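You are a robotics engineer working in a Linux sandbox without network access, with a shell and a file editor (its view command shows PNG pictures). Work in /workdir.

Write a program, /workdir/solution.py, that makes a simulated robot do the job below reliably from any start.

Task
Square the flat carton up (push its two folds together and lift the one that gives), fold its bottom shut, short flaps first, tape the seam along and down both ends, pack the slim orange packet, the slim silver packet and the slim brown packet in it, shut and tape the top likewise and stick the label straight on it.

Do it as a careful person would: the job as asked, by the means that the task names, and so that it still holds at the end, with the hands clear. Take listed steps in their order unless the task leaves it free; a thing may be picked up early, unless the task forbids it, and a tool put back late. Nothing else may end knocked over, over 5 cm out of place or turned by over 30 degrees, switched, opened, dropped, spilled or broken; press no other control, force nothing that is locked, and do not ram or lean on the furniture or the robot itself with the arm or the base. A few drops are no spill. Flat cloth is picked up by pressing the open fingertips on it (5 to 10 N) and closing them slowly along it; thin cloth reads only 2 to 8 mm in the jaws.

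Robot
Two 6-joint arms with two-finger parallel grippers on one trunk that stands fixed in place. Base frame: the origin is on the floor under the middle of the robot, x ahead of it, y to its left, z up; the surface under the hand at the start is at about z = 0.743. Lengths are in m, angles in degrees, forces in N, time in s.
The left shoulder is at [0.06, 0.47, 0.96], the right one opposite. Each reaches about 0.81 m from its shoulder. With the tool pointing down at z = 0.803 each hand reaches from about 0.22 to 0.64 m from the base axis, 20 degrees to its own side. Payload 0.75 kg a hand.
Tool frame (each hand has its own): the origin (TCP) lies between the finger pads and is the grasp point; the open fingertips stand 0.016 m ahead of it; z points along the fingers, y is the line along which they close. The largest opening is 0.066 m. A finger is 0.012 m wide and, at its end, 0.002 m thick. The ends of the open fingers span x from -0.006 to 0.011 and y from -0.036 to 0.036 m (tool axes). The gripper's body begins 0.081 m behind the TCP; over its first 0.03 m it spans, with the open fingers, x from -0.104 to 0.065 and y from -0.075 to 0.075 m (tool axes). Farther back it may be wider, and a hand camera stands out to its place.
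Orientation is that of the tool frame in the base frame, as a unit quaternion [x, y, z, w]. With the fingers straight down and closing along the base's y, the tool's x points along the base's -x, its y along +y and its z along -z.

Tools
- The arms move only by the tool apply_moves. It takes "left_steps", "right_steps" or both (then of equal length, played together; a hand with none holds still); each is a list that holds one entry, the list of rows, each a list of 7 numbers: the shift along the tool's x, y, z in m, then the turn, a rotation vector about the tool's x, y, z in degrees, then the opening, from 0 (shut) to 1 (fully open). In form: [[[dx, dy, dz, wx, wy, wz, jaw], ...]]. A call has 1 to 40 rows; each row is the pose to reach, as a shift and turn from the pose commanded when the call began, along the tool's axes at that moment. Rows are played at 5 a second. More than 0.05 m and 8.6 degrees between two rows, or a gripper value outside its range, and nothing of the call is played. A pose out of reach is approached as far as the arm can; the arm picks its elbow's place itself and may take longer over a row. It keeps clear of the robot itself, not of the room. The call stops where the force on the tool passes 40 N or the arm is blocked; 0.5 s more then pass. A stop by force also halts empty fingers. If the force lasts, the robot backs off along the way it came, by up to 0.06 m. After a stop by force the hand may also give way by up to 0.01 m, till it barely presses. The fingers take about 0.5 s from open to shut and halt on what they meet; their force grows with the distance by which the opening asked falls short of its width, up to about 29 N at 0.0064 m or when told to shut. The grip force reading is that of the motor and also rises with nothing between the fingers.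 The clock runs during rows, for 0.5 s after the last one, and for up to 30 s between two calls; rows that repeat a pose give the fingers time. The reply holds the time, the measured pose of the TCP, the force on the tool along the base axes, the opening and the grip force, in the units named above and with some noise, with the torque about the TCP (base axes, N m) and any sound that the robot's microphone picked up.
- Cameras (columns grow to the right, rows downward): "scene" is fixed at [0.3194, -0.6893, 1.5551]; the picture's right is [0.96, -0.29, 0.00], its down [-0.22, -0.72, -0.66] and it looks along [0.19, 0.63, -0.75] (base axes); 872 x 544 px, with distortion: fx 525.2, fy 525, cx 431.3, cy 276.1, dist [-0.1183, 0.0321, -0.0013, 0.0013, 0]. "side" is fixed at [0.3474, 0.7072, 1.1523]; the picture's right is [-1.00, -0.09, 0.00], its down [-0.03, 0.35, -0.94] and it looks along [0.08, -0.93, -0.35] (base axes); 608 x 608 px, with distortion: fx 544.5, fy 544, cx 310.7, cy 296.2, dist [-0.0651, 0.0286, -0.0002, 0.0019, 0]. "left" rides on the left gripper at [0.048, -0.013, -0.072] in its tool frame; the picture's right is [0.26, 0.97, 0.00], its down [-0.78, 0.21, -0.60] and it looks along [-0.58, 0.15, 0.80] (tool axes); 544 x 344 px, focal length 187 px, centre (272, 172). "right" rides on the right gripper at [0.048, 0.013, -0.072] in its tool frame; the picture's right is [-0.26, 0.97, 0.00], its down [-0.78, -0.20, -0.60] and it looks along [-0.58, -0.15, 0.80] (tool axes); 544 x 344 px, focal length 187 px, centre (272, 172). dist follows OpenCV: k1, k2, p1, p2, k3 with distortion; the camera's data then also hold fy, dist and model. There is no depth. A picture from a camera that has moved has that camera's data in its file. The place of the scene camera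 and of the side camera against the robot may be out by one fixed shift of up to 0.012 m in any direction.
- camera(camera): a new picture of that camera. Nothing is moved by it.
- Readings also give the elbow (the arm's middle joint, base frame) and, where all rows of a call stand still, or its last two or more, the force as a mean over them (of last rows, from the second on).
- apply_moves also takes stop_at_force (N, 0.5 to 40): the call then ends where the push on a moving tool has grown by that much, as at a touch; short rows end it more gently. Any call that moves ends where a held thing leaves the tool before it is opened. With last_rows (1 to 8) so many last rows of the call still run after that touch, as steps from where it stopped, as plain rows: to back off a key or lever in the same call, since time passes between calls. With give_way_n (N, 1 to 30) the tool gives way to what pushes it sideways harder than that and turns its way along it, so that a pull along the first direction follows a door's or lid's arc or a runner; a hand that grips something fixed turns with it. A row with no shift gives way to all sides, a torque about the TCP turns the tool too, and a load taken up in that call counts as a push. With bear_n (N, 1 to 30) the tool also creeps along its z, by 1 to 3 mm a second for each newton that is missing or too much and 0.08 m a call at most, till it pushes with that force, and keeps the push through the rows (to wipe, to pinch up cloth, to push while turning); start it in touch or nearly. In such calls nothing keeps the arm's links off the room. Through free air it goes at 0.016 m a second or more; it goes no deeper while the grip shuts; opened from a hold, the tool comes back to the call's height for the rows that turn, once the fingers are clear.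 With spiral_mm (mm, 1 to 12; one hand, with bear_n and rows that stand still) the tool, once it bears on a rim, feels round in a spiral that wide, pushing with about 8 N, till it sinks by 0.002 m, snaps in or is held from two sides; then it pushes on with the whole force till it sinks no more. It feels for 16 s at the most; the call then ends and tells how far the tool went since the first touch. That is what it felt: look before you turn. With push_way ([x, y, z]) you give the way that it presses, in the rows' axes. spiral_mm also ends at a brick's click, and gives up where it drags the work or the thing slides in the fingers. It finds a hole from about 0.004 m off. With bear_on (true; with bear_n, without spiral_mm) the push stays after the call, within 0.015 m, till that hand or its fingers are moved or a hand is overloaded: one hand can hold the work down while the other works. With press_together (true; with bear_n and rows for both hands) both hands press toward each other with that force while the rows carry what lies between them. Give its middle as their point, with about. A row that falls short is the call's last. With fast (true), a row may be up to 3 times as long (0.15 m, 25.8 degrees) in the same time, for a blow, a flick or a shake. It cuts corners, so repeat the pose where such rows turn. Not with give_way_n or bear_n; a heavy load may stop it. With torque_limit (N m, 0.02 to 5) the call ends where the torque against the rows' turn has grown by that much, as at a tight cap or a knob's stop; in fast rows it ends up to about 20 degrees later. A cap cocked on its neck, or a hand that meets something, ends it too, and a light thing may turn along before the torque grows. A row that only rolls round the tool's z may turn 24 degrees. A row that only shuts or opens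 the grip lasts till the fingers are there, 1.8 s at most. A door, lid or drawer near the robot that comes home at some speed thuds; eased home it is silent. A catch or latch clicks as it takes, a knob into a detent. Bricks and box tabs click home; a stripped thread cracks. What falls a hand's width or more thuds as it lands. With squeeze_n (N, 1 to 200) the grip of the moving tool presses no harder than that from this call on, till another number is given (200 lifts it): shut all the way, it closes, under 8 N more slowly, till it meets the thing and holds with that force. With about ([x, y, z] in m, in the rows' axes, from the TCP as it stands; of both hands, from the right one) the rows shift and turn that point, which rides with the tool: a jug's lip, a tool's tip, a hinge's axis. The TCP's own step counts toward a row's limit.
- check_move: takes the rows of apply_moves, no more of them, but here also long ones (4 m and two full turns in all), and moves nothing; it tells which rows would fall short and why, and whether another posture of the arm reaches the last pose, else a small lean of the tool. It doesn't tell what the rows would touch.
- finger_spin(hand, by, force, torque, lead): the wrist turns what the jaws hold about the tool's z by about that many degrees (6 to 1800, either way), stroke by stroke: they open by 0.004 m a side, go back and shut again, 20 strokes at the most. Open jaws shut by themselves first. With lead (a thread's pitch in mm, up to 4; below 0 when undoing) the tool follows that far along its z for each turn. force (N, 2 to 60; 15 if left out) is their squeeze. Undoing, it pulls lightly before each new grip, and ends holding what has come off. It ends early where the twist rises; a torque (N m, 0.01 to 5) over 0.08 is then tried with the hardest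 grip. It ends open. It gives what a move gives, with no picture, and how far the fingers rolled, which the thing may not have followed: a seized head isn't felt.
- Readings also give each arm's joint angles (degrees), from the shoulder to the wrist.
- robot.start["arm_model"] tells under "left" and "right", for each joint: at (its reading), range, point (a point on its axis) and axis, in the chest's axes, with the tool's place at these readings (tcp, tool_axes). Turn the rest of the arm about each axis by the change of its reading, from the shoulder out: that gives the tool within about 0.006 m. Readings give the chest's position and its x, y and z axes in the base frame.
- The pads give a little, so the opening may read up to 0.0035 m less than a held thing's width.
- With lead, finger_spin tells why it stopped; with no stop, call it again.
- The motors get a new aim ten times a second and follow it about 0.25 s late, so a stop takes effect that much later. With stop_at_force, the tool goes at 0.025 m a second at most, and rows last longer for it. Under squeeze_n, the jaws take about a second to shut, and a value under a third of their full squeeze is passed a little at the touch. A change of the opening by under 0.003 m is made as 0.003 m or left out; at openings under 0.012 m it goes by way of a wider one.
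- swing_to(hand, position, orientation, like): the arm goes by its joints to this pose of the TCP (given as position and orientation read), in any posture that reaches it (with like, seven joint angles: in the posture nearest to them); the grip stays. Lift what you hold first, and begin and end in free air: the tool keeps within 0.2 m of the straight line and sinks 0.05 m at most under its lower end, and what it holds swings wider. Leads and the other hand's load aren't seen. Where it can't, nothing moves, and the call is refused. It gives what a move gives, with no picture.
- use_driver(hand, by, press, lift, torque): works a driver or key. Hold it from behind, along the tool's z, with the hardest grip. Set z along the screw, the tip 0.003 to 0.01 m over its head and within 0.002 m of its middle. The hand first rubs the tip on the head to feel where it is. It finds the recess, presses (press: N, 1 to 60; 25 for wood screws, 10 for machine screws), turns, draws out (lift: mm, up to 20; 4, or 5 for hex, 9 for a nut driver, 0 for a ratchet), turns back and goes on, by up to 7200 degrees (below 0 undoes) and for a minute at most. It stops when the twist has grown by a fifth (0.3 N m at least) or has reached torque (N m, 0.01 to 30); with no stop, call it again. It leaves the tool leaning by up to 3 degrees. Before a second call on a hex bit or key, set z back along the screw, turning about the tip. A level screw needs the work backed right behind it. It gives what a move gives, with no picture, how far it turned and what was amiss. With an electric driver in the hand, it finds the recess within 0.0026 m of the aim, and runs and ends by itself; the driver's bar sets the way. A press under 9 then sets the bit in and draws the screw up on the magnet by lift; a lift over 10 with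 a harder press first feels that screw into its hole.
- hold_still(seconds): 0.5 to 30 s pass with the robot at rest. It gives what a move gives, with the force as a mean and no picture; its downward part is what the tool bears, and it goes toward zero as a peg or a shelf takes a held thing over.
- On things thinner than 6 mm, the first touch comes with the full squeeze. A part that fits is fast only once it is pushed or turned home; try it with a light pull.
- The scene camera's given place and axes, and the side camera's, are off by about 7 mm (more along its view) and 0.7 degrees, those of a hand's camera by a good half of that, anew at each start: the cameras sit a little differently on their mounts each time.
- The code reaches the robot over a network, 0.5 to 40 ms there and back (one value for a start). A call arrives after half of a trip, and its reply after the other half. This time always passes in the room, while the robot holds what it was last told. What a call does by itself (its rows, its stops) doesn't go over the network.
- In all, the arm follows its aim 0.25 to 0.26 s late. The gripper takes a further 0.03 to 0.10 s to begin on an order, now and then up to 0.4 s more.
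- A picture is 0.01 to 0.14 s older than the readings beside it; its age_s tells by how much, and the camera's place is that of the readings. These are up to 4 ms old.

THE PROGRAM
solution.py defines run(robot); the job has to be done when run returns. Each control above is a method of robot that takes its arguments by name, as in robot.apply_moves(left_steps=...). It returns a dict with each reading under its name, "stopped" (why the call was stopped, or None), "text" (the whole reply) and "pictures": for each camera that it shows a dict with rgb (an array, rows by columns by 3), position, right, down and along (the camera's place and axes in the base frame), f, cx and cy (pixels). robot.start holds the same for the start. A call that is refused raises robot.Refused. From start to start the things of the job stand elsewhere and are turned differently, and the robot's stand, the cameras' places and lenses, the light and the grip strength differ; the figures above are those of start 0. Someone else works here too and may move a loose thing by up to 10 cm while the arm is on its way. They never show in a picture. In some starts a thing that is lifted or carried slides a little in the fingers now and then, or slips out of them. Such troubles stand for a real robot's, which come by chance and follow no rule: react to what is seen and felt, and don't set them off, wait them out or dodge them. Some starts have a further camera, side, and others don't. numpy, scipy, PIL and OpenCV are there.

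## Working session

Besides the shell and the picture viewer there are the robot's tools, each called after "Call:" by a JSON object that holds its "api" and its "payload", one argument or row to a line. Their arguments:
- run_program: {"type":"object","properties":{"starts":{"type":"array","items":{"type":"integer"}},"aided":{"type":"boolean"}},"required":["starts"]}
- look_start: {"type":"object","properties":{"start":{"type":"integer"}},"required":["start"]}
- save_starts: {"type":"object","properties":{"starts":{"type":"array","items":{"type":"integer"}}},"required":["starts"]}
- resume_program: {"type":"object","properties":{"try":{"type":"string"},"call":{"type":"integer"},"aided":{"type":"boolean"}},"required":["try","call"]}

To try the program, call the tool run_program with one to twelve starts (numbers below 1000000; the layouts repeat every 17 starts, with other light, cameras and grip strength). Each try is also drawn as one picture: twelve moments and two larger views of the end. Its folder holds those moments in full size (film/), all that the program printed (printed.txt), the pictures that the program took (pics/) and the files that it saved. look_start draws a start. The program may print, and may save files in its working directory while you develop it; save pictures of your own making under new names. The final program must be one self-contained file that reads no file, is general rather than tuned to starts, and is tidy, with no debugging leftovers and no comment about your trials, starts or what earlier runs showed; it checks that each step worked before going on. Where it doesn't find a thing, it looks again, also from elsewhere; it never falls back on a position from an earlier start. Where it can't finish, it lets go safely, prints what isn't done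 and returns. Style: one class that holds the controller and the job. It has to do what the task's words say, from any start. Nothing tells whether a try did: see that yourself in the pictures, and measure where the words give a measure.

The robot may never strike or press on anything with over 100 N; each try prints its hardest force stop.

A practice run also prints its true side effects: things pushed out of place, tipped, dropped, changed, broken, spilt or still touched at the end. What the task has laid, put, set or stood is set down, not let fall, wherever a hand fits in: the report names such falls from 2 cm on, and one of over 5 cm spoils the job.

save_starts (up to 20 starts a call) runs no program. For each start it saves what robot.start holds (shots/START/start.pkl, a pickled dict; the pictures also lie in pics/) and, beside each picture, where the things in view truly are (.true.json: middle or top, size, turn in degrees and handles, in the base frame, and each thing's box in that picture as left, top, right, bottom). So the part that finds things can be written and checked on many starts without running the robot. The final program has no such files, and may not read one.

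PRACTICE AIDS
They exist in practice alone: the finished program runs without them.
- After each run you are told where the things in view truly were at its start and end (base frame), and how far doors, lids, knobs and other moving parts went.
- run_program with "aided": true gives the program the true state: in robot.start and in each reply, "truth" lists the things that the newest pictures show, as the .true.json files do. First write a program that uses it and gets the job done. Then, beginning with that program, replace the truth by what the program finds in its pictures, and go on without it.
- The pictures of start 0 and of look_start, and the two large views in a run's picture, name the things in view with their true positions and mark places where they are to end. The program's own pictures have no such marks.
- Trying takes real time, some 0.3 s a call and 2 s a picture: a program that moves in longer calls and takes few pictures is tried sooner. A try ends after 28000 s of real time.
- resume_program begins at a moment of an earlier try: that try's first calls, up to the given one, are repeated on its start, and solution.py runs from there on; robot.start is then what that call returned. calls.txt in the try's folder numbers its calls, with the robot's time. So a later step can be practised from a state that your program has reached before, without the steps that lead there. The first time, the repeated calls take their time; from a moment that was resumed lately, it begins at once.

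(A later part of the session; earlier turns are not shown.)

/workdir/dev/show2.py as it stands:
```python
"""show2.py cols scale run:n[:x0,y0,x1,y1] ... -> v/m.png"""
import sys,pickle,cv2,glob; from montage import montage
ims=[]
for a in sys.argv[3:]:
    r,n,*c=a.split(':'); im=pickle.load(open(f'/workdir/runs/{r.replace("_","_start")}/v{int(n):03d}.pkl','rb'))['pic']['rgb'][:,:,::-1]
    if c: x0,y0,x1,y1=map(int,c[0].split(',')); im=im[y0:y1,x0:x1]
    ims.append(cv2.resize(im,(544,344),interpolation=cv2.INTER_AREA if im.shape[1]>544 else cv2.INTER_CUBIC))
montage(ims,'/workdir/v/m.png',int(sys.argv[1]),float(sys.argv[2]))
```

Call:
{"api": "run_program", "payload": {
  "starts": [38,36,35,40],
  "aided": true
}}

```text
start 38: the program ran to its end; ended at 713 s after 377 calls; force stops 0; side effects: none; picture: runs/075_start38/film.png
truly, at the start (base frame, m): flat carton middle [0.454, -0.017, 0.749], turned -66.0 degrees; slim orange packet middle [0.348, 0.196, 0.759], turned -87.0 degrees; flat carton inside top [0.413, -0.035, 0.836], turned -66.0 degrees; slim silver packet middle [0.43, 0.217, 0.759], turned -98.0 degrees; slim brown packet middle [0.553, 0.296, 0.759], turned 82.0 degrees; label middle [0.659, 0.256, 0.823], turned -78.0 degrees; flat carton left bottom flap middle [0.357, -0.021, 0.756], turned to 0.0 degrees (shut 90.0, open 0.0); flat carton front bottom flap middle [0.368, -0.055, 0.749], turned to 0.0 degrees (shut 90.0, open 0.0); flat carton left wall middle [0.439, 0.015, 0.756], turned to 2.0 degrees (shut 90.0, open 0.0); flat carton back bottom flap middle [0.438, -0.21, 0.759], turned to 0.0 degrees (shut 90.0, open 0.0); flat carton left top flap middle [0.521, 0.052, 0.756], turned to 0.0 degrees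 (shut 90.0, open 0.0); flat carton front top flap middle [0.539, 0.022, 0.749], turned to 0.0 degrees (shut 90.0, open 0.0); flat carton back wall middle [0.523, -0.172, 0.759], turned to 178.0 degrees (shut 90.0, open 0.0); flat carton right bottom flap middle [0.456, -0.24, 0.752], turned to -0.0 degrees (shut 90.0, open 0.0); flat carton right wall middle [0.538, -0.204, 0.752], turned to 2.0 degrees (shut 90.0, open 0.0); flat carton back top flap middle [0.609, -0.133, 0.759], turned to 0.0 degrees (shut 90.0, open 0.0)
truly, at the end (base frame, m): flat carton middle [0.467, -0.003, 0.884], turned 157.0 degrees; slim orange packet middle [0.348, 0.196, 0.759], turned -87.0 degrees; flat carton inside top [0.433, -0.083, 0.929], turned 157.0 degrees; slim silver packet middle [0.43, 0.217, 0.759], turned -98.0 degrees; slim brown packet middle [0.553, 0.296, 0.759], turned 82.0 degrees; label middle [0.659, 0.256, 0.823], turned -78.0 degrees; flat carton back bottom flap middle [0.389, -0.158, 0.978], turned to 0.0 degrees (shut 90.0, open 0.0); flat carton back wall middle [0.389, -0.158, 0.884], turned to 93.8 degrees (shut 90.0, open 0.0); flat carton left bottom flap middle [0.54, -0.128, 0.974], turned to 0.0 degrees (shut 90.0, open 0.0); flat carton right bottom flap middle [0.316, -0.033, 0.974], turned to -0.1 degrees (shut 90.0, open 0.0); flat carton front bottom flap middle [0.467, -0.004, 0.978], turned to 1.2 degrees (shut 90.0, open 0.0); flat carton left wall middle [0.54, -0.128, 0.884], turned to 86.2 degrees (shut 90.0, open 0.0); flat carton right wall middle [0.316, -0.033, 0.884], turned to 86.2 degrees (shut 90.0, open 0.0); flat carton back top flap middle [0.389, -0.158, 0.79], turned to -0.1 degrees (shut 90.0, open 0.0); flat carton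 left top flap middle [0.54, -0.128, 0.794], turned to 0.0 degrees (shut 90.0, open 0.0); red tape gun middle [0.592, -0.382, 0.797], turned 156.0 degrees
truly, parts that move: flat carton left bottom flap turns from 90 (shut) to 0 (open) degrees: 0 at the start, 0 to 0 on the way, 0 at the end; flat carton front bottom flap turns from 90 (shut) to 0 (open) degrees: 0 at the start, 0 to 1.3 on the way, 1.2 at the end; flat carton left wall turns from 90 (shut) to 0 (open) degrees: 2 at the start, 2 to 135 on the way, 86.2 at the end; flat carton back bottom flap turns from 90 (shut) to 0 (open) degrees: 0 at the start, -0.4 to 0 on the way, 0 at the end; flat carton left top flap turns from 90 (shut) to 0 (open) degrees: 0 at the start, 0 to 0 on the way, 0 at the end; flat carton front top flap turns from 90 (shut) to 0 (open) degrees: 0 at the start, 0 to 1.2 on the way, 1.2 at the end; flat carton back wall turns from 90 (shut) to 0 (open) degrees: 178 at the start, 45 to 178 on the way, 93.8 at the end; flat carton right bottom flap turns from 90 (shut) to 0 (open) degrees: -0 at the start, -0.1 to -0 on the way, -0.1 at the end

start 36: the program ran to its end; ended at 934 s after 525 calls; force stops 0; side effects: none; picture: runs/075_start36/film.png
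truly, at the start (base frame, m): flat carton middle [0.384, -0.075, 0.741], turned -68.0 degrees; slim orange packet middle [0.34, 0.137, 0.751], turned -22.0 degrees; flat carton inside top [0.343, -0.092, 0.828], turned -68.0 degrees; slim silver packet middle [0.35, 0.3, 0.751], turned 84.0 degrees; slim brown packet middle [0.492, 0.184, 0.751], turned 74.0 degrees; label middle [0.63, 0.228, 0.815], turned -118.0 degrees; flat carton left bottom flap middle [0.288, -0.077, 0.748], turned to 0.0 degrees (shut 90.0, open 0.0); flat carton left wall middle [0.371, -0.043, 0.748], turned to 2.0 degrees (shut 90.0, open 0.0); flat carton front bottom flap middle [0.298, -0.111, 0.741], turned to 0.0 degrees (shut 90.0, open 0.0); flat carton left top flap middle [0.454, -0.009, 0.748], turned to 0.0 degrees (shut 90.0, open 0.0); flat carton front top flap middle [0.471, -0.04, 0.741], turned to 0.0 degrees (shut 90.0, open 0.0); label feeder middle [0.653, 0.215, 0.777], turned -118.0 degrees; flat carton back bottom flap middle [0.362, -0.268, 0.751], turned to 0.0 degrees (shut 90.0, open 0.0); flat carton back wall middle [0.449, -0.233, 0.751], turned to 178.0 degrees (shut 90.0, open 0.0); flat carton right bottom flap middle [0.379, -0.299, 0.744], turned to -0.0 degrees (shut 90.0, open 0.0); flat carton right wall middle [0.462, -0.265, 0.744], turned to 2.0 degrees (shut 90.0, open 0.0)
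truly, at the end (base frame, m): flat carton middle [0.455, -0.001, 0.876], turned 155.0 degrees; slim orange packet middle [0.34, 0.137, 0.751], turned -22.0 degrees; flat carton inside top [0.419, -0.08, 0.921], turned 155.0 degrees; slim silver packet middle [0.35, 0.3, 0.751], turned 84.0 degrees; slim brown packet middle [0.492, 0.184, 0.751], turned 74.0 degrees; label middle [0.63, 0.228, 0.815], turned -118.0 degrees; flat carton back bottom flap middle [0.373, -0.154, 0.97], turned to -0.2 degrees (shut 90.0, open 0.0); flat carton back wall middle [0.373, -0.154, 0.876], turned to 93.6 degrees (shut 90.0, open 0.0); flat carton left bottom flap middle [0.525, -0.128, 0.966], turned to 0.0 degrees (shut 90.0, open 0.0); flat carton right bottom flap middle [0.304, -0.026, 0.966], turned to -0.0 degrees (shut 90.0, open 0.0); flat carton left wall middle [0.525, -0.128, 0.876], turned to 86.4 degrees (shut 90.0, open 0.0); flat carton front bottom flap middle [0.455, -0.001, 0.97], turned to 1.2 degrees (shut 90.0, open 0.0); flat carton back top flap middle [0.373, -0.154, 0.782], turned to 0.0 degrees (shut 90.0, open 0.0); flat carton right wall middle [0.303, -0.027, 0.876], turned to 86.4 degrees (shut 90.0, open 0.0); red tape gun middle [0.43, -0.471, 0.789], turned 54.0 degrees; flat carton left top flap middle [0.525, -0.128, 0.786], turned to 0.0 degrees (shut 90.0, open 0.0)
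truly, parts that move: flat carton left bottom flap turns from 90 (shut) to 0 (open) degrees: 0 at the start, 0 to 0 on the way, 0 at the end; flat carton left wall turns from 90 (shut) to 0 (open) degrees: 2 at the start, 2 to 135 on the way, 86.4 at the end; flat carton front bottom flap turns from 90 (shut) to 0 (open) degrees: 0 at the start, 0 to 1.3 on the way, 1.2 at the end; flat carton left top flap turns from 90 (shut) to 0 (open) degrees: 0 at the start, 0 to 0 on the way, 0 at the end; flat carton front top flap turns from 90 (shut) to 0 (open) degrees: 0 at the start, 0 to 0.9 on the way, 0.9 at the end; flat carton back bottom flap turns from 90 (shut) to 0 (open) degrees: 0 at the start, -1.4 to 0 on the way, -0.2 at the end; flat carton back wall turns from 90 (shut) to 0 (open) degrees: 178 at the start, 45 to 178 on the way, 93.6 at the end; flat carton right bottom flap turns from 90 (shut) to 0 (open) degrees: -0 at the start, -0 to -0 on the way, -0 at the end

start 35: the program ran to its end; ended at 588 s after 321 calls; force stops 0; side effects: parcel gun on the floor; picture: runs/075_start35/film.png
truly, at the start (base frame, m): flat carton middle [0.483, -0.062, 0.734], turned -71.0 degrees; slim orange packet middle [0.343, 0.146, 0.744], turned -77.0 degrees; flat carton inside top [0.441, -0.076, 0.821], turned -71.0 degrees; slim silver packet middle [0.423, 0.22, 0.744], turned -80.0 degrees; slim brown packet middle [0.505, 0.226, 0.744], turned -79.0 degrees; label middle [0.613, 0.261, 0.807], turned -101.0 degrees; flat carton left bottom flap middle [0.386, -0.058, 0.741], turned to 0.0 degrees (shut 90.0, open 0.0); flat carton front bottom flap middle [0.394, -0.092, 0.734], turned to 0.0 degrees (shut 90.0, open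 0.0); flat carton left wall middle [0.471, -0.028, 0.741], turned to 2.0 degrees (shut 90.0, open 0.0); flat carton back bottom flap middle [0.449, -0.253, 0.744], turned to 0.0 degrees (shut 90.0, open 0.0); flat carton left top flap middle [0.557, 0.001, 0.741], turned to 0.0 degrees (shut 90.0, open 0.0); label feeder middle [0.639, 0.257, 0.77], turned -101.0 degrees; flat carton back wall middle [0.538, -0.223, 0.744], turned to 178.0 degrees (shut 90.0, open 0.0); flat carton right bottom flap middle [0.464, -0.285, 0.737], turned to -0.0 degrees (shut 90.0, open 0.0); flat carton front top flap middle [0.572, -0.031, 0.734], turned to 0.0 degrees (shut 90.0, open 0.0); flat carton right wall middle [0.549, -0.256, 0.737], turned to 2.0 degrees (shut 90.0, open 0.0)
truly, at the end (base frame, m): flat carton middle [0.457, 0.001, 0.869], turned 156.0 degrees; slim orange packet middle [0.343, 0.146, 0.744], turned -77.0 degrees; flat carton inside top [0.421, -0.078, 0.913], turned 156.0 degrees; slim silver packet middle [0.423, 0.22, 0.744], turned -80.0 degrees; slim brown packet middle [0.505, 0.226, 0.744], turned -79.0 degrees; label middle [0.613, 0.261, 0.807], turned -101.0 degrees; flat carton back bottom flap middle [0.38, -0.155, 0.963], turned to -0.1 degrees (shut 90.0, open 0.0); flat carton back wall middle [0.38, -0.155, 0.869], turned to 92.4 degrees (shut 90.0, open 0.0); flat carton left bottom flap middle [0.529, -0.127, 0.959], turned to 0.1 degrees (shut 90.0, open 0.0); flat carton right bottom flap middle [0.307, -0.027, 0.959], turned to -0.1 degrees (shut 90.0, open 0.0); flat carton left wall middle [0.529, -0.127, 0.869], turned to 87.6 degrees (shut 90.0, open 0.0); flat carton front bottom flap middle [0.457, 0.0, 0.963], turned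 to 1.2 degrees (shut 90.0, open 0.0); flat carton right wall middle [0.307, -0.027, 0.869], turned to 87.6 degrees (shut 90.0, open 0.0); flat carton back top flap middle [0.38, -0.155, 0.775], turned to 0.0 degrees (shut 90.0, open 0.0); flat carton left top flap middle [0.529, -0.127, 0.779], turned to 0.0 degrees (shut 90.0, open 0.0); flat carton right top flap middle [0.307, -0.027, 0.779], turned to -0.0 degrees (shut 90.0, open 0.0)
truly, parts that move: flat carton left bottom flap turns from 90 (shut) to 0 (open) degrees: 0 at the start, 0 to 0.1 on the way, 0.1 at the end; flat carton front bottom flap turns from 90 (shut) to 0 (open) degrees: 0 at the start, 0 to 1.3 on the way, 1.2 at the end; flat carton left wall turns from 90 (shut) to 0 (open) degrees: 2 at the start, 2 to 135 on the way, 87.6 at the end; flat carton back bottom flap turns from 90 (shut) to 0 (open) degrees: 0 at the start, -0.7 to 0 on the way, -0.1 at the end; flat carton left top flap turns from 90 (shut) to 0 (open) degrees: 0 at the start, 0 to 0 on the way, 0 at the end; flat carton back wall turns from 90 (shut) to 0 (open) degrees: 178 at the start, 45 to 178 on the way, 92.4 at the end; flat carton right bottom flap turns from 90 (shut) to 0 (open) degrees: -0 at the start, -0.1 to -0 on the way, -0.1 at the end; flat carton front top flap turns from 90 (shut) to 0 (open) degrees: 0 at the start, 0 to 0.9 on the way, 0.9 at the end

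start 40: the program ran to its end; ended at 511 s after 283 calls; force stops 0; side effects: none; picture: runs/075_start40/film.png
truly, at the start (base frame, m): flat carton middle [0.418, -0.152, 0.739], turned -90.0 degrees; slim orange packet middle [0.304, 0.125, 0.749], turned -91.0 degrees; flat carton inside top [0.373, -0.152, 0.826], turned -90.0 degrees; slim silver packet middle [0.389, 0.121, 0.749], turned -93.0 degrees; slim brown packet middle [0.474, 0.117, 0.749], turned -95.0 degrees; label middle [0.565, 0.128, 0.812], turned -93.0 degrees; flat carton front bottom flap middle [0.324, -0.152, 0.739], turned to 0.0 degrees (shut 90.0, open 0.0); flat carton left bottom flap middle [0.328, -0.117, 0.746], turned to 0.0 degrees (shut 90.0, open 0.0); flat carton left wall middle [0.418, -0.117, 0.746], turned to 2.0 degrees (shut 90.0, open 0.0); label feeder middle [0.591, 0.127, 0.775], turned -93.0 degrees; flat carton back bottom flap middle [0.323, -0.322, 0.749], turned to 0.0 degrees (shut 90.0, open 0.0); flat carton back wall middle [0.417, -0.322, 0.749], turned to 178.0 degrees (shut 90.0, open 0.0); flat carton left top flap middle [0.508, -0.117, 0.746], turned to 0.0 degrees (shut 90.0, open 0.0); flat carton front top flap middle [0.512, -0.152, 0.739], turned to 0.0 degrees (shut 90.0, open 0.0); flat carton right bottom flap middle [0.327, -0.357, 0.742], turned to -0.0 degrees (shut 90.0, open 0.0); flat carton right wall middle [0.417, -0.357, 0.742], turned to 2.0 degrees (shut 90.0, open 0.0)
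truly, at the end (base frame, m): flat carton middle [0.456, -0.009, 0.874], turned 154.0 degrees; slim orange packet middle [0.304, 0.125, 0.749], turned -91.0 degrees; flat carton inside top [0.417, -0.087, 0.918], turned 154.0 degrees; slim silver packet middle [0.389, 0.121, 0.749], turned -93.0 degrees; slim brown packet middle [0.474, 0.117, 0.749], turned -95.0 degrees; label middle [0.565, 0.128, 0.812], turned -93.0 degrees; flat carton back bottom flap middle [0.378, -0.164, 0.967], turned to 0.6 degrees (shut 90.0, open 0.0); flat carton back wall middle [0.378, -0.165, 0.874], turned to 90.5 degrees (shut 90.0, open 0.0); flat carton left bottom flap middle [0.526, -0.141, 0.964], turned to 0.0 degrees (shut 90.0, open 0.0); flat carton right bottom flap middle [0.307, -0.033, 0.964], turned to -0.0 degrees (shut 90.0, open 0.0); flat carton left wall middle [0.526, -0.141, 0.874], turned to 89.5 degrees (shut 90.0, open 0.0); flat carton front bottom flap middle [0.455, -0.01, 0.967], turned to 1.3 degrees (shut 90.0, open 0.0); flat carton back top flap middle [0.378, -0.165, 0.78], turned to 0.0 degrees (shut 90.0, open 0.0); flat carton right wall middle [0.307, -0.033, 0.874], turned to 89.5 degrees (shut 90.0, open 0.0); flat carton left top flap middle [0.526, -0.141, 0.784], turned to 0.0 degrees (shut 90.0, open 0.0); flat carton right top flap middle [0.307, -0.033, 0.784], turned to -0.0 degrees (shut 90.0, open 0.0)
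truly, parts that move: flat carton front bottom flap turns from 90 (shut) to 0 (open) degrees: 0 at the start, 0 to 1.3 on the way, 1.3 at the end; flat carton left bottom flap turns from 90 (shut) to 0 (open) degrees: 0 at the start, 0 to 0 on the way, 0 at the end; flat carton left wall turns from 90 (shut) to 0 (open) degrees: 2 at the start, 2 to 135 on the way, 89.5 at the end; flat carton back bottom flap turns from 90 (shut) to 0 (open) degrees: 0 at the start, -0.1 to 1.1 on the way, 0.6 at the end; flat carton back wall turns from 90 (shut) to 0 (open) degrees: 178 at the start, 45 to 178 on the way, 90.5 at the end; flat carton left top flap turns from 90 (shut) to 0 (open) degrees: 0 at the start, 0 to 0 on the way, 0 at the end; flat carton front top flap turns from 90 (shut) to 0 (open) degrees: 0 at the start, 0 to 1.3 on the way, 1.2 at the end; flat carton right bottom flap turns from 90 (shut) to 0 (open) degrees: -0 at the start, -0 to -0 on the way, -0 at the end
```

```bash
cd /workdir/dev; cat > dsum.sh <<'E'
for d in ../runs/$1_start*; do echo "== $d"; grep -E "DROP|^!!|^Couldn|GAVE|EXC|> (tip_gun|drag_gun|turn_gun)|gun .* score .*,.*," $d/out.txt | uniq | sed -E 's/\[\([^)]*\), /[/; s/ c 0\.[0-9]+,.*//; s/moved [0-9]+ //; s/Couldn.t//; s/score //' | awk '/^  gun/{split($4,a,","); if (a[1]*a[1]+a[2]*a[2]<80 && $NF<5) next} {print}' | cut -c1-130; done
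E
sh dsum.sh 075
```

```text
== ../runs/075_start35
DROP 190 0.39 [0.614, -0.383, 0.761] 99.0 0
DROP 241 0.16 [0.455, -0.387, 1.03] 76.0 23
!! 251 ['bring_gun:1217', 'find_gun:1134']
 cycle: the tape gun isn't in sight
!! 267 ['bring_gun:1217', 'find_gun:1134']
 cycle: the tape gun isn't in sight
!! 283 ['bring_gun:1217', 'find_gun:1134']
 cycle: the tape gun isn't in sight
!! 299 ['bring_gun:1217', 'find_gun:1134']
 cycle: the tape gun isn't in sight
!! 315 ['bring_gun:1217', 'find_gun:1134']
 cycle: the tape gun isn't in sight
GAVE UP
== ../runs/075_start36
DROP 187 0.07 [0.302, -0.438, 0.767] 55.0 176
  gun 197 err 0,5 -1.3 0.03,0.21,0.09 77 tilt 176
  > turn_gun_over [(-0.065, 20, -30, 0)] r@1164 obst room 1.0 0.3
DROP 261 0.12 [0.37, -0.588, 0.772] 72.0 4
DROP 310 0.89 [0.619, -0.303, 0.768] 108.0 0
!! 345 ['take_gun:1237', 'lift:578', 'move:508']
 cycle: stopped in row 9 (right hand): the held thing left the tool; the commanded pose is now the measured one
DROP 401 0.06 [0.341, -0.521, 0.789] 51.0 90
  gun 411 err -71,96 -78.9 0.07,0.07,0.03 24 tilt 90
  > drag_gun [10, 10] room 1.0 1.0
  gun 426 err 34,-17 -0.8 0.07,0.15,0.17 193 tilt 90
  > tip_gun [(0, 0, 15, 180)] room 1.0 1.0
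!! 434 ['bring_gun:1224', 'tip_gun:1207', 'grasp_gun:1167']
 cycle: the fingers missed the gun's handle
  gun 450 err -74,-20 176.8 0.05,0.09,0.09 32 tilt 90
  > turn_gun_over [(-0.065, 0, 0, 180)] room 1.0 1.0
!! 453 ['bring_gun:1228', 'turn_gun_over:1184', 'grasp_gun:1162']
 cycle: the tape gun was moved
  gun 469 err 158,32 179.7 0.05,0.16,0.27 124 tilt 90
  > tip_gun [(0, 0, 0, 0)] room 1.0 1.0
!! 474 ['bring_gun:1224', 'tip_gun:1207', 'grasp_gun:1167']
 cycle: the fingers missed the gun's handle
  gun 490 err 35,-18 1.3 0.06,0.11,0.14 161 tilt 90
  > tip_gun [(0, 0, 15, 180)] room 1.0 1.0
!! 495 ['bring_gun:1224', 'tip_gun:1207', 'grasp_gun:1167']
 cycle: the fingers missed the gun's handle
  gun 511 err 34,-16 -0.8 0.06,0.09,0.10 149 tilt 90
  > tip_gun [(0, 0, 15, 180)] room 1.0 1.0
!! 519 ['bring_gun:1224', 'tip_gun:1207', 'grasp_gun:1167']
 cycle: the fingers missed the gun's handle
GAVE UP
== ../runs/075_start38
DROP 192 0.97 [0.572, -0.444, 0.775] -168.0 176
  gun 202 err 2,0 0.8 -0.01,0.37,0.04 121 tilt 176
  > turn_gun_over [(-0.065, 0, -15, 180)] r@1161 q6 room 1.0 0.2
DROP 267 0.89 [0.758, -0.416, 0.797] 162.0 90
  gun 277 err 161,40 -175.6 0.01,0.05,0.05 66 tilt 90
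  > tip_gun [(0, 0, 15, 180)] room 1.0 1.0
!! 280 ['bring_gun:1224', 'tip_gun:1207', 'grasp_gun:1162']
 cycle: the tape gun was moved
  gun 296 err 161,42 -175.5 0.17,0.12,0.18 124 tilt 90
  > tip_gun [(0, 0, 15, 180)] room 1.0 1.0
!! 299 ['bring_gun:1224', 'tip_gun:1207', 'grasp_gun:1162']
 cycle: the tape gun was moved
  gun 315 err -77,75 -23.7 -0.01,0.01,0.00 39 tilt 90
  > turn_gun_over [(-0.065, 0, 0, 180)] r@1161 far room 1.0 -99.0
  > drag_gun [10, 50] room 1.0 1.0
  gun 330 err 58,7 166.8 0.05,0.11,0.15 54 tilt 90
  > tip_gun [(0, 0, 0, 180)] room 1.0 1.0
!! 333 ['bring_gun:1224', 'tip_gun:1207', 'grasp_gun:1162', 'find_gun:1134']
 cycle: the tape gun isn't in sight
  gun 349 err 38,-16 0.2 0.05,0.10,0.17 149 tilt 90
  > tip_gun [(0, 0, -15, 180)] room 1.0 1.0
!! 352 ['bring_gun:1224', 'tip_gun:1207', 'grasp_gun:1162', 'find_gun:1134']
 cycle: the tape gun isn't in sight
  gun 368 err 161,33 178.7 0.11,0.20,0.22 125 tilt 90
  > tip_gun [(0, 0, 0, 180)] room 1.0 1.0
!! 371 ['bring_gun:1224', 'tip_gun:1207', 'grasp_gun:1162']
 cycle: the tape gun was moved
GAVE UP
== ../runs/075_start40
  gun 151 err 10,-4 1.8 0.67,0.25,0.08 262 tilt 0
DROP 188 0.84 [0.619, -0.442, 0.786] 126.0 90
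  gun 198 err 154,28 -178.4 0.07,0.09,0.23 131 tilt 90
  > tip_gun [(0, 0, 0, 180)] room 1.0 1.0
!! 201 ['bring_gun:1224', 'tip_gun:1207', 'grasp_gun:1162']
 cycle: the tape gun was moved
  gun 217 err 154,27 -178.9 0.25,0.27,0.28 132 tilt 90
  > tip_gun [(0, 0, 0, 180)] room 1.0 1.0
!! 220 ['bring_gun:1224', 'tip_gun:1207', 'grasp_gun:1162']
 cycle: the tape gun was moved
  gun 236 err 155,25 178.8 0.12,0.21,0.22 117 tilt 90
  > tip_gun [(0, 0, 0, 180)] room 1.0 1.0
!! 239 ['bring_gun:1224', 'tip_gun:1207', 'grasp_gun:1162']
 cycle: the tape gun was moved
  gun 255 err 154,27 -178.9 0.07,0.09,0.23 131 tilt 90
  > tip_gun [(0, 0, 0, 180)] room 1.0 1.0
!! 258 ['bring_gun:1224', 'tip_gun:1207', 'grasp_gun:1162']
 cycle: the tape gun was moved
  gun 274 err 154,27 -179.1 0.24,0.25,0.27 129 tilt 90
  > tip_gun [(0, 0, 0, 180)] room 1.0 1.0
!! 277 ['bring_gun:1224', 'tip_gun:1207', 'grasp_gun:1162']
 cycle: the tape gun was moved
GAVE UP
```

```bash
cd /workdir/dev; wc -l sol.py; sed -n 285,340p sol.py
```

```text
1572 sol.py
# ---------------------------------------------------------------- shapes: lists of (convex body, colour)

TABLE_TOP = block(np.arange(0.34, 0.7, 0.02), np.arange(-0.2, 0.3, 0.02), (0.74,))

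# The flat carton's frame lies under the middle of its lowest long wall, x toward the fold that gives.
FLAT_SHEET = [(block((-0.118, 0.288), (-RIM, RIM), (0.01,)), "board")]
FLAT_FLAPS = [(np.array([(x, side * y, z) for x, z in ends for y in (0.06, rim)]), "board") for side in (-1, 1)
              for ends, rim in ((((-0.117, 0.0065), (0.04, 0.0114)), 0.1333),
                                (((0.06, 0.0125), (0.287, 0.0125)), 0.1363))]


def lying_tube(skew):
    """The carton on its side, its end walls at this angle to the table."""
    lean, height = 0.173 * cos(skew), 0.003 + 0.173 * sin(skew)
    ends = np.array([-HALF_LENGTH, HALF_LENGTH])
    return [(np.vstack([block(ends, (-RIM, RIM), (0,)), block(ends + lean, (-RIM, RIM), (height,))]), "board")]


def standing_box(below, flaps_up):
    """The carton on end, with all four upper flaps standing, only the two long ones, or none."""
    ends = (-HALF_LENGTH, HALF_LENGTH)
    shape = [(block(ends, (-HALF_WIDTH, HALF_WIDTH), (-below, RIM if flaps_up == 4 else HINGE)), "board")]
    if flaps_up == 2:
        shape += [(block(ends, (side * HALF_WIDTH,), (HINGE, RIM)), "board") for side in (-1, 1)]
    return shape


def disc(x, y, radius, zs):
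    return np.array([(x + radius * cos(angle), y + radius * sin(angle), z) for angle in range(0, 360, 10) for z in zs])


# The tape gun's frame lies where the fingers take its handle, x toward its nose, z up while it lies on the table.
# Its first two parts, the handle and the hub, show in any light; upside down, a plate hides most of the hub.
HUB = disc(0.094, 0.027, 0.038, (0.031,))
GUN = [(block((-0.094, 0.035), (-0.0095, 0.0095), (-0.009, 0.021)), "red"), (HUB, "red"),
       (disc(0.094, 0.027, 0.054, (-0.018, 0.03)), "tape")]
GUN_UPSIDE_DOWN = [(block((-0.094, 0.018), (-0.0095, 0.0095), (-0.009, 0.021)), "red"),
                   (HUB[HUB[:, 1] > 0.039] * (1, -1, 1), "red")]
GUN_ON_EDGE = [(at(shift(0, -0.006, 0.107) @ turn(Y, 35) @ turn(X, -90), body), colour) for body, colour in GUN]
GUN_HEIGHT, GUN_SAG = 0.023, 50
ROLLER = np.array([0.1995, -0.0325, 0.006])

# A packet's frame lies under its middle, the label's in its middle with the free end toward -x.
PACKET = np.vstack([block((-0.063, 0.063), (-0.025, 0.025), (0.0115,)),
                    block((-0.054, 0.054), (-0.021, 0.021), (0.002, 0.021))])
LABEL = block((-0.057, 0.057), (-0.038, 0.038), (0,))
LABEL_HEIGHT = 0.075
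LABEL_PLACE = shift(0, -0.04, TAPED)


class CartonPacker:
    """The controller for the two soft arms and the cameras, and the job that they do."""

    def __init__(self, robot):
        self.robot = robot
        self.reading = robot.start
```

```bash
cd /workdir/dev; sed -n 1120,1300p sol.py
```

```text
        self.push["left"] = -10 * Z
        self.move(left=[self.seam_tip("left", 0.035, 0.003, roll, 35, 1) for roll in (9, 6, 3, 0, 0)])
        self.push["right"] = 0 * Z
        self.move(right=self.seam_tip("right", 0.15, 0.06, 45, leans["right"]))
        self.flaps_up = 0

    # ------------------------------------------------------------ the tape

    def find_gun(self, views, reach, yaws, shapes):
        """Find the tape gun on the table, within reach of where it is thought to be; gives how far off that was."""
        known, shifts = self.gun, np.arange(-reach, reach, 0.01)
        frame, _, self.gun_shape = max(((*self.search(shape[:2], known, views, shifts, shifts, yaws, 0.01), shape)
                                        for shape in shapes), key=lambda found: found[1])
        frame, support = self.fit(self.gun_shape, frame, views, ON_THE_LEVEL, (0.01, 0.005, 0.003))
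        self.require(support > 22, "the tape gun isn't in sight")
        self.lay_gun(frame)
        return gap(known, frame)[0]

    def lay_gun(self, frame):
        self.gun = frame
        self.obstacles["tape roll"] = (frame @ shift(0.094, 0.027), np.array([0.05, 0.05, 0.035]))

    def measure_hold(self):
        """See how the gun hangs in the fingers."""
        if self.room:
            return
        self.require(self.width("right") > 0.012, "the tape gun slipped from the fingers")
        views, gun = self.look(*HANDS, "scene"), self.tool("right") @ inverse(self.hold)
        gun, support = max((self.fit(GUN, gun @ turn(Y, sag), views, (10, 1, 6, 2, 12, 3), (0.012, 0.006, 0.003))
                            for sag in (0, -8, 8, -18)), key=lambda found: found[1])
        self.require(support > 20, "the tape gun hangs amiss")
        self.hold = inverse(gun) @ self.tool("right")

    @staticmethod
    def gun_hold(x, roll, lean, spin):
        """The tool in the gun's frame, at a point of its handle."""
        return shift(x) @ turn(X, roll) @ aim((sin(lean), 0, -cos(lean)), cos(spin) * X)

    def grasp_gun(self, x, roll, lean, spin, z=0.0):
        self.hold, self.jaw["right"] = shift(z=z) @ self.gun_hold(x, roll, lean, spin), 0.8
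        looking = self.gun_hold(x, roll, lean if spin else max(lean, 25), spin)
        self.travel(right=shift(z=0.14 + z / 2) @ self.gun @ looking @ shift(z=-0.04))
        self.require(self.room or self.find_gun(self.look("right", "scene"), 0.12, range(-30, 31, 6),
                                                [self.gun_shape]) < 0.025, "the tape gun was moved")
        self.move(right=[shift(z=0.04) @ self.gun @ self.hold, self.gun @ self.hold])
        self.settle("right")
        self.grip("right", 0)
        self.require(0.015 < self.width("right") < 0.035, "the fingers missed the gun's handle")
        del self.obstacles["tape roll"]
        if self.gun_home is None:
            self.gun_home = self.gun

    def slide_gun(self, goal, grip):
        """Take the gun by its handle and slide it over the table."""
        x, roll, lean, spin = grip["right"]
        self.grasp_gun(x, roll, lean, spin)
        self.move(speed=0.08, right=[blend(self.gun, goal, share) @ self.gun_hold(x, roll * (1 - share), lean, spin)
                                     for share in np.linspace(0, 1, 9)])
        self.lay_gun(goal)
        self.let_go("right")

    def turn_gun_over(self, grip):
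        """Lift the gun by its handle's end till it hangs, and lay it down on its other face, nose first."""
        x, roll, lean, spin = grip["right"]
        self.grasp_gun(x, roll, lean, spin)
        place = self.gun_ready[:3, 3] + 0.31 * Z
        self.move(right=[shift(z=0.05) @ self.goal("right"), pose(place, self.gun) @ self.gun_hold(0, 0, 0, spin)])
        self.travel(right=pose(place, self.gun_ready) @ self.gun_hold(0, 0, 0, spin + 180))
        arc = [(0.18, 0.29), *((0.2 - 0.31 * sin(angle), 0.275 * cos(angle) - 0.023) for angle in range(10, 86, 15))]
        self.move(speed=0.08, right=[shift(z=z) @ self.gun_ready @ self.gun_hold(x, 0, 35, spin + 180) for x, z in arc])
        self.let_go("right")

    def drag_gun(self, lean):
        """Press the fingertips on the gun's roll and draw it nearer, till its handle is within reach."""
        roll = at(self.gun, (0.094, 0.027 if self.gun_shape is GUN else -0.027, 0.033))
        ahead = unit((roll - SHOULDER["right"]) * (1, 1, 0))
        far, near = (tip_at(pose(point), 0 * Z, aim(sin(angle) * ahead - cos(angle) * Z, -ahead)) for point, angle in
                     ((roll, lean["right"]), (roll + (self.gun_ready[:3, 3] - roll) * (0.7, 0.7, 0), 15)))
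        self.jaw["right"] = 0.6
        self.travel(right=shift(z=0.1) @ far)
        self.move(speed=0.06, right=far)
        self.press(right=-10 * Z)
        self.move(speed=0.06, about=FINGERTIP, right=near)
        self.rise(0.25, ["right"])

    def tip_gun(self, grip):
        """Slide a gun that stands on its edge to where there is room, and tip it onto its back."""
        self.grasp_gun(*grip["right"], 0.107)
        foot = pose(self.gun_ready[:3, 3], self.gun) @ shift(-0.03, 0.06, -GUN_HEIGHT)
        self.move(speed=0.08, right=[foot @ turn(X, angle) @ shift(0, 0.03, GUN_HEIGHT) @ self.hold
                                     for angle in range(0, 51, 10)])
        self.let_go("right")

    def bring_gun(self, goal):
        """Look for the gun and see to it that it lies at a goal, the right way up."""
        for _ in range(4):
            self.gun = pose((0.52, -0.38, self.table + GUN_HEIGHT))
            self.find_gun(self.view_table("right"), 0.35, range(0, 360, 6), [GUN, GUN_UPSIDE_DOWN, GUN_ON_EDGE])
            plan = (self.slide_gun, GUN_GRIPS, goal)
            if self.gun_shape is GUN_UPSIDE_DOWN:
                plan = (self.turn_gun_over, [grip for grip in GUN_GRIPS if grip[0] < 0])
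            if self.gun_shape is GUN and np.all(np.less(gap(self.gun, goal), (0.02, 10))):
                return
            if self.gun_shape is GUN_ON_EDGE:
                self.perform(self.tip_gun, [grip for grip in GUN_GRIPS if grip[0] == 0])
            elif self.rehearse(*plan)[1] < -0.25:
                self.perform(self.drag_gun, (10, 20, 30, 40, 50))
            else:
                self.perform(*plan)
                if self.gun_shape is GUN:
                    return
        raise RuntimeError("the tape gun won't come to its place")

    def take_gun(self):
        """Lift the gun level: the hand leans so far that the handle's end lies against it."""
        self.grasp_gun(0, 0, 35, 0)
        self.hold, self.push["right"] = self.gun_hold(0, 0, GUN_SAG, 0), 3 * Z
        self.lift("right", *(shift(z=height) @ self.gun @ self.hold for height in (0.03, 0.28)))
        self.measure_hold()

    def gun_at(self, x, z, pitch):
        """The tool pose that has the gun's roller at a point in the seam's plane."""
        return self.top() @ pose((x, 0, z), aim(-Y, (cos(pitch), 0, -sin(pitch)))) @ pose(-ROLLER) @ self.hold

    def roll(self, *stations):
        """Lead the roller through stations: x, z, the gun's pitch, and the push along x and z."""
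        for x, z, pitch, ahead, up in stations:
            self.push["right"] = (3 + up) * Z + ahead * self.box[:3, 0]
            self.move(speed=0.08, about=at(inverse(self.hold), ROLLER), right=[self.gun_at(x, z, pitch)] * 3)

    def tape_seam(self, pitch):
        """Run one strip up the far wall, along the seam and down the near wall, and cut it."""
        low = pitch["right"]
        self.travel(right=shift(-0.03, -0.17, 0.02) @ self.gun_at(0.17, 0, 80))
        self.move(right=shift(y=-0.09) @ self.gun_at(0.17, 0, 80))
        self.roll((0.16, -0.045, 80, 0, 0))
        self.measure_hold()
        self.roll((0.135, -0.045, 80, 0, 0), (0.113, -0.045, 80, -6, 0), (0.115, -0.008, 80, -6, 0),
                  (0.128, -0.002, 80, 0, 0), (0.13, 0.018, 80, 0, 1), (0.112, 0.02, 80, 0, 0))
        self.measure_hold()
        self.roll((0.115, 0.014, 80, 0, -6), (0.06, 0.014, 80, 0, -6))
        self.push["left"] = 0 * Z
        self.move(left=[self.seam_tip("left", 0.035, 0.02, 0, 35, 1)] * 4)
        self.jaw["left"] = 0.0
        self.move(left=self.seam_tip("left", 0.065, 0.02, 32, 22))
        self.push["left"] = -10 * Z
        self.move(left=[self.seam_tip("left", 0.065, 0.002, 32, 22)] * 4)
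        self.roll((-0.1, 0.014, 50, 0, -7), (-0.12, 0.014, 45, 0, -7), (-0.13, 0.016, 30, 0, 0),
                  (-0.143, 0.01, low + 3, 0, 0))
        self.measure_hold()
        self.roll((-0.142, -0.006, low, 0, 0), (-0.133, -0.006, low, 4, 0),
                  *((-0.127, z, low, 7, 0) for z in (-0.006, -0.02, -0.04)))
        self.roll(*((-0.118, -0.025, tilt, 7, 0) for tilt in (32, 42, 52)), (-0.23, -0.02, 50, 0, 0))
        self.travel(right=shift(0, -0.16, 0.08) @ self.goal("right"))

    def tape_marks(self, top, views, contrast):
        """For points up the near wall, along the seam and down the far wall: whether a view shows tape there."""
        depths = np.arange(-0.03, -0.002, 0.006)
        marks = []
        for points, normal in ((block((-HALF_LENGTH,), (0,), depths), -X),
                               (block(np.linspace(-0.114, 0.114, 39), (0,), (0.002,)), Z),
                               (block((HALF_LENGTH,), (0,), depths[::-1]), X)):
            marks.append(np.zeros(len(points), bool))
            for view, side in itertools.product(views, (-Y, Y)):
                eye, rows = self.eye(view), at(top, [points + 0.01 * side, points + 0.042 * side])
                on, beside = sample(view["tint"], project(view, eye, rows)).sum(axis=2)
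                facing = unit(at(inverse(top), eye[:3, 3]) - points) @ normal > 0.2
                marks[-1] |= facing & (beside > 0.4) & (on > beside + contrast)
        return np.hstack(marks)

    def is_taped(self):
        """Look at the seam from its sides and from beyond both its ends; gives whether the tape has no gap."""
        self.view_box()
        views, top = self.look(*HANDS, "scene"), self.top()
        for hand, side in SIDE.items():
            views += self.look_from(hand, at(top, (-side * 0.195, side * 0.11, 0.08)), at(top, (-side * 0.1, 0, -0.02)))
        marks = self.tape_marks(top, views + self.look("scene"), 0.08)
        return np.all(marks[:-1] | marks[1:])

    # ------------------------------------------------------------ the packets
```

```bash
cd /workdir/dev; sed -n 1445,1572p sol.py; cat drop.py; cat gs3.py; cat off.py
```

```text
    # ------------------------------------------------------------ the job

    def get_bearings(self):
        self.survey()
        self.gun_ready = pose((0.45, -0.47, self.table + GUN_HEIGHT), turn(Z, 55))
        self.label = shift(0.55, 0.25, self.table + LABEL_HEIGHT)

    def find_feeder(self):
        self.find_label(self.view_table("left"), 0.26)

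    def open_carton(self):
        if self.tries and self.check_lying() > 15:
            return
        if min(self.rehearse(step, LEANS)[1] for step in (self.open_up, self.square_up)) < 0.3:
            self.perform(self.draw_near, (10, 20, 30, 40))
            self.check_lying()
        self.perform(self.open_up, LEANS)
        self.require(self.check_lying() > 15, "the carton stays flat")

    def square_carton(self):
        if self.tries:
            self.open_carton()
        self.perform(self.square_up, LEANS)
        self.require(self.check_lying() > 78, "the carton isn't square")

    def stand_carton(self):
        if not (self.tries and self.stands()):
            self.perform(self.stand_up, FLAP_GRIPS)
            self.require(self.stands(), "the carton doesn't stand")

    def seal(self):
        """Shut the upper flaps, short ones first, and tape the seam."""
        if self.tries and not self.flaps_up and self.is_taped():
            return
        self.bring_gun(self.gun_ready)
        self.ready_box()
        if self.tries and self.flaps_up == 4:
            self.spread_long_flaps()
            self.ready_box()
        if self.flaps_up:
            self.perform(self.fold_short_flaps, (0, 5, 10, -5, 15))
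            self.ready_box()
        self.perform(self.fold_long_flaps, (0, 10, -10, 20))
        self.view_box(["right"])
        self.take_gun()
        self.perform(self.tape_seam, (12, 16, 20, 24))
        self.set_down("right")
        self.press(left=0 * Z)
        self.require(self.is_taped(), "the tape has a gap")

    def return_gun(self):
        self.rise(0.3)
        self.bring_gun(self.gun_home)

    def right_box(self):
        if self.bottom_up():
            self.perform(self.turn_over, SIDE_GRIPS)
            self.require(not self.bottom_up(), "the box is still upside down")

    def pack_packet(self, colour, side):
        if self.tries and self.find_packed(colour):
            return
        for _ in range(4):
            self.ready_box()
            self.packet = shift(0.42, 0.22, self.table)
            self.find_packet(colour, self.view_table("left"), 0.26, range(-90, 90, 9))
            room = self.rehearse(self.pack, PACKET_GRIPS, colour, side)[1]
            across = at(inverse(self.box), self.packet[:3, 3])[1]
            if room < 0 and across < 0.18:
                self.perform(self.sweep, FLAP_GRIPS, min(0.2 - across, 0.09))
            elif room <= 0.5 and gap(self.packet, self.label)[0] < 0.18:
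                self.perform(self.rake, (25, 35, 15))
            else:
                break
        self.perform(self.pack, PACKET_GRIPS, colour, side)
        self.require(self.find_packed(colour), f"the {colour} packet isn't in the box")

    def make_room(self, colour, side):
        self.require(not self.tries or self.find_packed(colour), f"the {colour} packet isn't in sight")
        self.perform(self.shove, (0, 180), side)
        self.require(self.find_packed(colour) and side * at(inverse(self.box), self.packet[:3, 3])[1] > 0.048,
                     f"the {colour} packet doesn't lie along the wall")

    def label_box(self):
        if not self.is_labelled():
            self.find_feeder()
            self.perform(self.stick_label, (20, 25, 30))
            self.require(self.is_labelled(), "the label isn't straight on the box")

    def steps(self):
        return [("find the carton", self.get_bearings), ("find the label", self.find_feeder),
                ("open the carton", self.open_carton), ("square it up", self.square_carton),
                ("stand it up", self.stand_carton), ("shut and tape the bottom", self.seal),
                ("put the tape gun back", self.return_gun), ("turn the box over", self.right_box),
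                ("pack the orange packet", self.pack_packet, "orange", 1),
                ("push it aside", self.make_room, "orange", 1),
                ("pack the silver packet", self.pack_packet, "silver", -1),
                ("push it aside", self.make_room, "silver", -1),
                ("pack the brown packet", self.pack_packet, "brown", 0),
                ("shut and tape the top", self.seal), ("put the tape gun back", self.return_gun),
                ("stick the label on", self.label_box)]

    def succeeds(self, name, step, *arguments):
        try:
            step(*arguments)
        except (RuntimeError, self.robot.Refused) as trouble:
            print(f"Couldn't {name}: {trouble}")
            return False
        return True

    def achieve(self, *step):
        """Try a step, and again after each mishap; gives whether it was done in the end."""
        for self.tries in range(5):
            if self.succeeds(*step):
                return True
            any(self.succeeds("draw back", self.recover) for _ in range(3))
        return False

    def work(self):
        steps = self.steps()
        while steps and self.achieve(*steps[0]):
            steps.pop(0)
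        print("Not done: " + "; ".join(step[0] for step in steps) if steps else "The parcel is finished.")


def run(robot):
    CartonPacker(robot).work()
from devrun import *
def run(robot):
    s=Dev(robot); s.go(0,4); rng=np.random.default_rng(int(robot.start['left_position'][0]*1e4))
    def cycle():
        s.bring_gun(s.gun_ready); s.ready_box(); s.take_gun()
    for k in range(7):
        if not s.achieve('cycle',cycle): print('GAVE UP'); return
        try:
            T=shift(-0.03,-0.17,0.02-0.083*rng.integers(2))@s.gun_at(0.17,0,80); u=rng.uniform(0,1)
            q=s.target['right']*(1-u)+u*arm_joints('right',T); s.travel(right=tool_pose('right',q)); s.grip('right',0,1); s.grip('right',0.024)
        except RuntimeError as e: print('slip',str(e)[:60])
        s.jaw['right']=1.; any(s.succeeds('draw back',s.recover) for _ in range(3)); s.look('scene','right'); t=s.T['red tape gun']; print('DROP',s.n,round(u,2),t['centre'],t['yaw'],t['tilt'])
    s.achieve('last',s.return_gun)
from off import *
import re,random
cases=[]
for f in sorted(glob.glob('/workdir/runs/0[67][0-9]_start*/out.txt')):
    run=f.split('/')[-2]
    if int(run[:3])<68: continue
    for l in open(f):
        m=re.match(r'  gun (\d+) moved .* score [-\d.]+,[-\d.]+ \d+ tilt (\d+)',l)
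        if m: cases.append((run,int(m[1]),int(m[2])))
random.seed(1); up=[c for c in cases if c[2]<90]; random.shuffle(up)
cases=[c for c in cases if c[2]>90]+up[:9]
for run,n,tilt in cases[int(sys.argv[1])::2]:
    try: vs=[view(run,k) for k in (n-7,n-4,n-1,n)]
    except Exception as e: print(run,n,e); continue
    p=vs[0][0]; vs=[v for _,v in vs]; t=vs[-1]['truth']['red tape gun']
    z=t['centre'][2]-.004
    G=pose([*t['centre'][:2],z],turn(Z,t['yaw']))@shift(-.058,.018 if tilt>90 else -.018)
    out=[]
    for step,dy,mg in ((.008,8,.009),(.008,6,.009),(.008,6,.011)):
        t0=time.time(); sh=np.arange(-.3,.3,step)
        r=[p.search(S[:2],pose((.48,-.38,z)),vs,sh,sh,range(0,360,dy),mg) for S in (GUN,GUN_UPSIDE_DOWN)]
        F=r[tilt>90][0]; out.append('%.2f/%.2f e%.0f,%.0f (%.0fs)'%(r[tilt>90][1],r[tilt<90][1],gap(F,G)[0]*1000,gap(F,G)[1],time.time()-t0))
    print(run,n,tilt,*out,sep=' | ',flush=True)
"""offline helpers for sol.py on old (core2) pictures"""
import sys,glob,json,pickle,time; sys.path.insert(0,'/workdir/dev')
import tools; from fit_cam import flat_truth; from montage import montage
from sol import *
np.set_printoptions(precision=3,suppress=True,linewidth=200)
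class R:
    def __init__(s,n): s.start=pickle.load(open(f'/workdir/shots/{n}/start.pkl','rb'))
def truth(n):
    T={}
    for f in glob.glob(f'/workdir/shots/{n}/pics/*.true.json'):
        for t in json.load(open(f))['things']: T[t['name']]=t
    return T
def oldview(p,f):
    c=tools.load(f); p.reading={**{h+'_joint angles':np.insert(c['q'][h],2,0) for h in HANDS},**{h+'_gripper_width':c['width'][h] for h in HANDS}}
    v=p.digest(f.split('/')[-1].split('_')[1],c); v['truth']=c['truth']; return v
def draw(p,v,things,reach=.005,mask=True):
    im=v['rgb'][:,:,::-1].astype(np.uint8).copy(); e=p.eye(v)
    if mask: im[v['robot']]=im[v['robot']]//2+np.uint8([60,0,40])
    for shape,F in things:
        for c,_ in shape:
            for u in project(v,e,at(F,outline(c,at(inverse(F),e[:3,3]),.004)[0])):
                if abs(u).max()<1e4: cv2.circle(im,tuple(u.astype(int)),0,(255,0,0),-1)
        for u in edge_matches(v,e,shape,F,reach)[1] if reach>1e-4 else []: cv2.circle(im,tuple(u.astype(int)),1,(0,255,0),-1)
    return im
def view(run,n,p=None):
    d=pickle.load(open(f'/workdir/runs/{run}/v{n:03d}.pkl','rb'))
    p=p or CartonPacker(R(0)); p.zero_error,p.mount_error,p.cast=d['cal']; p.reading=d['reading']; v=p.digest(d['name'],d['pic']); v['truth']=d['T']; return p,v
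```

```bash
cd /workdir/dev; ./py show2.py 2 1.3 075_40:191 075_40:194 075_40:197 075_40:198
```

```text
(no output)
```

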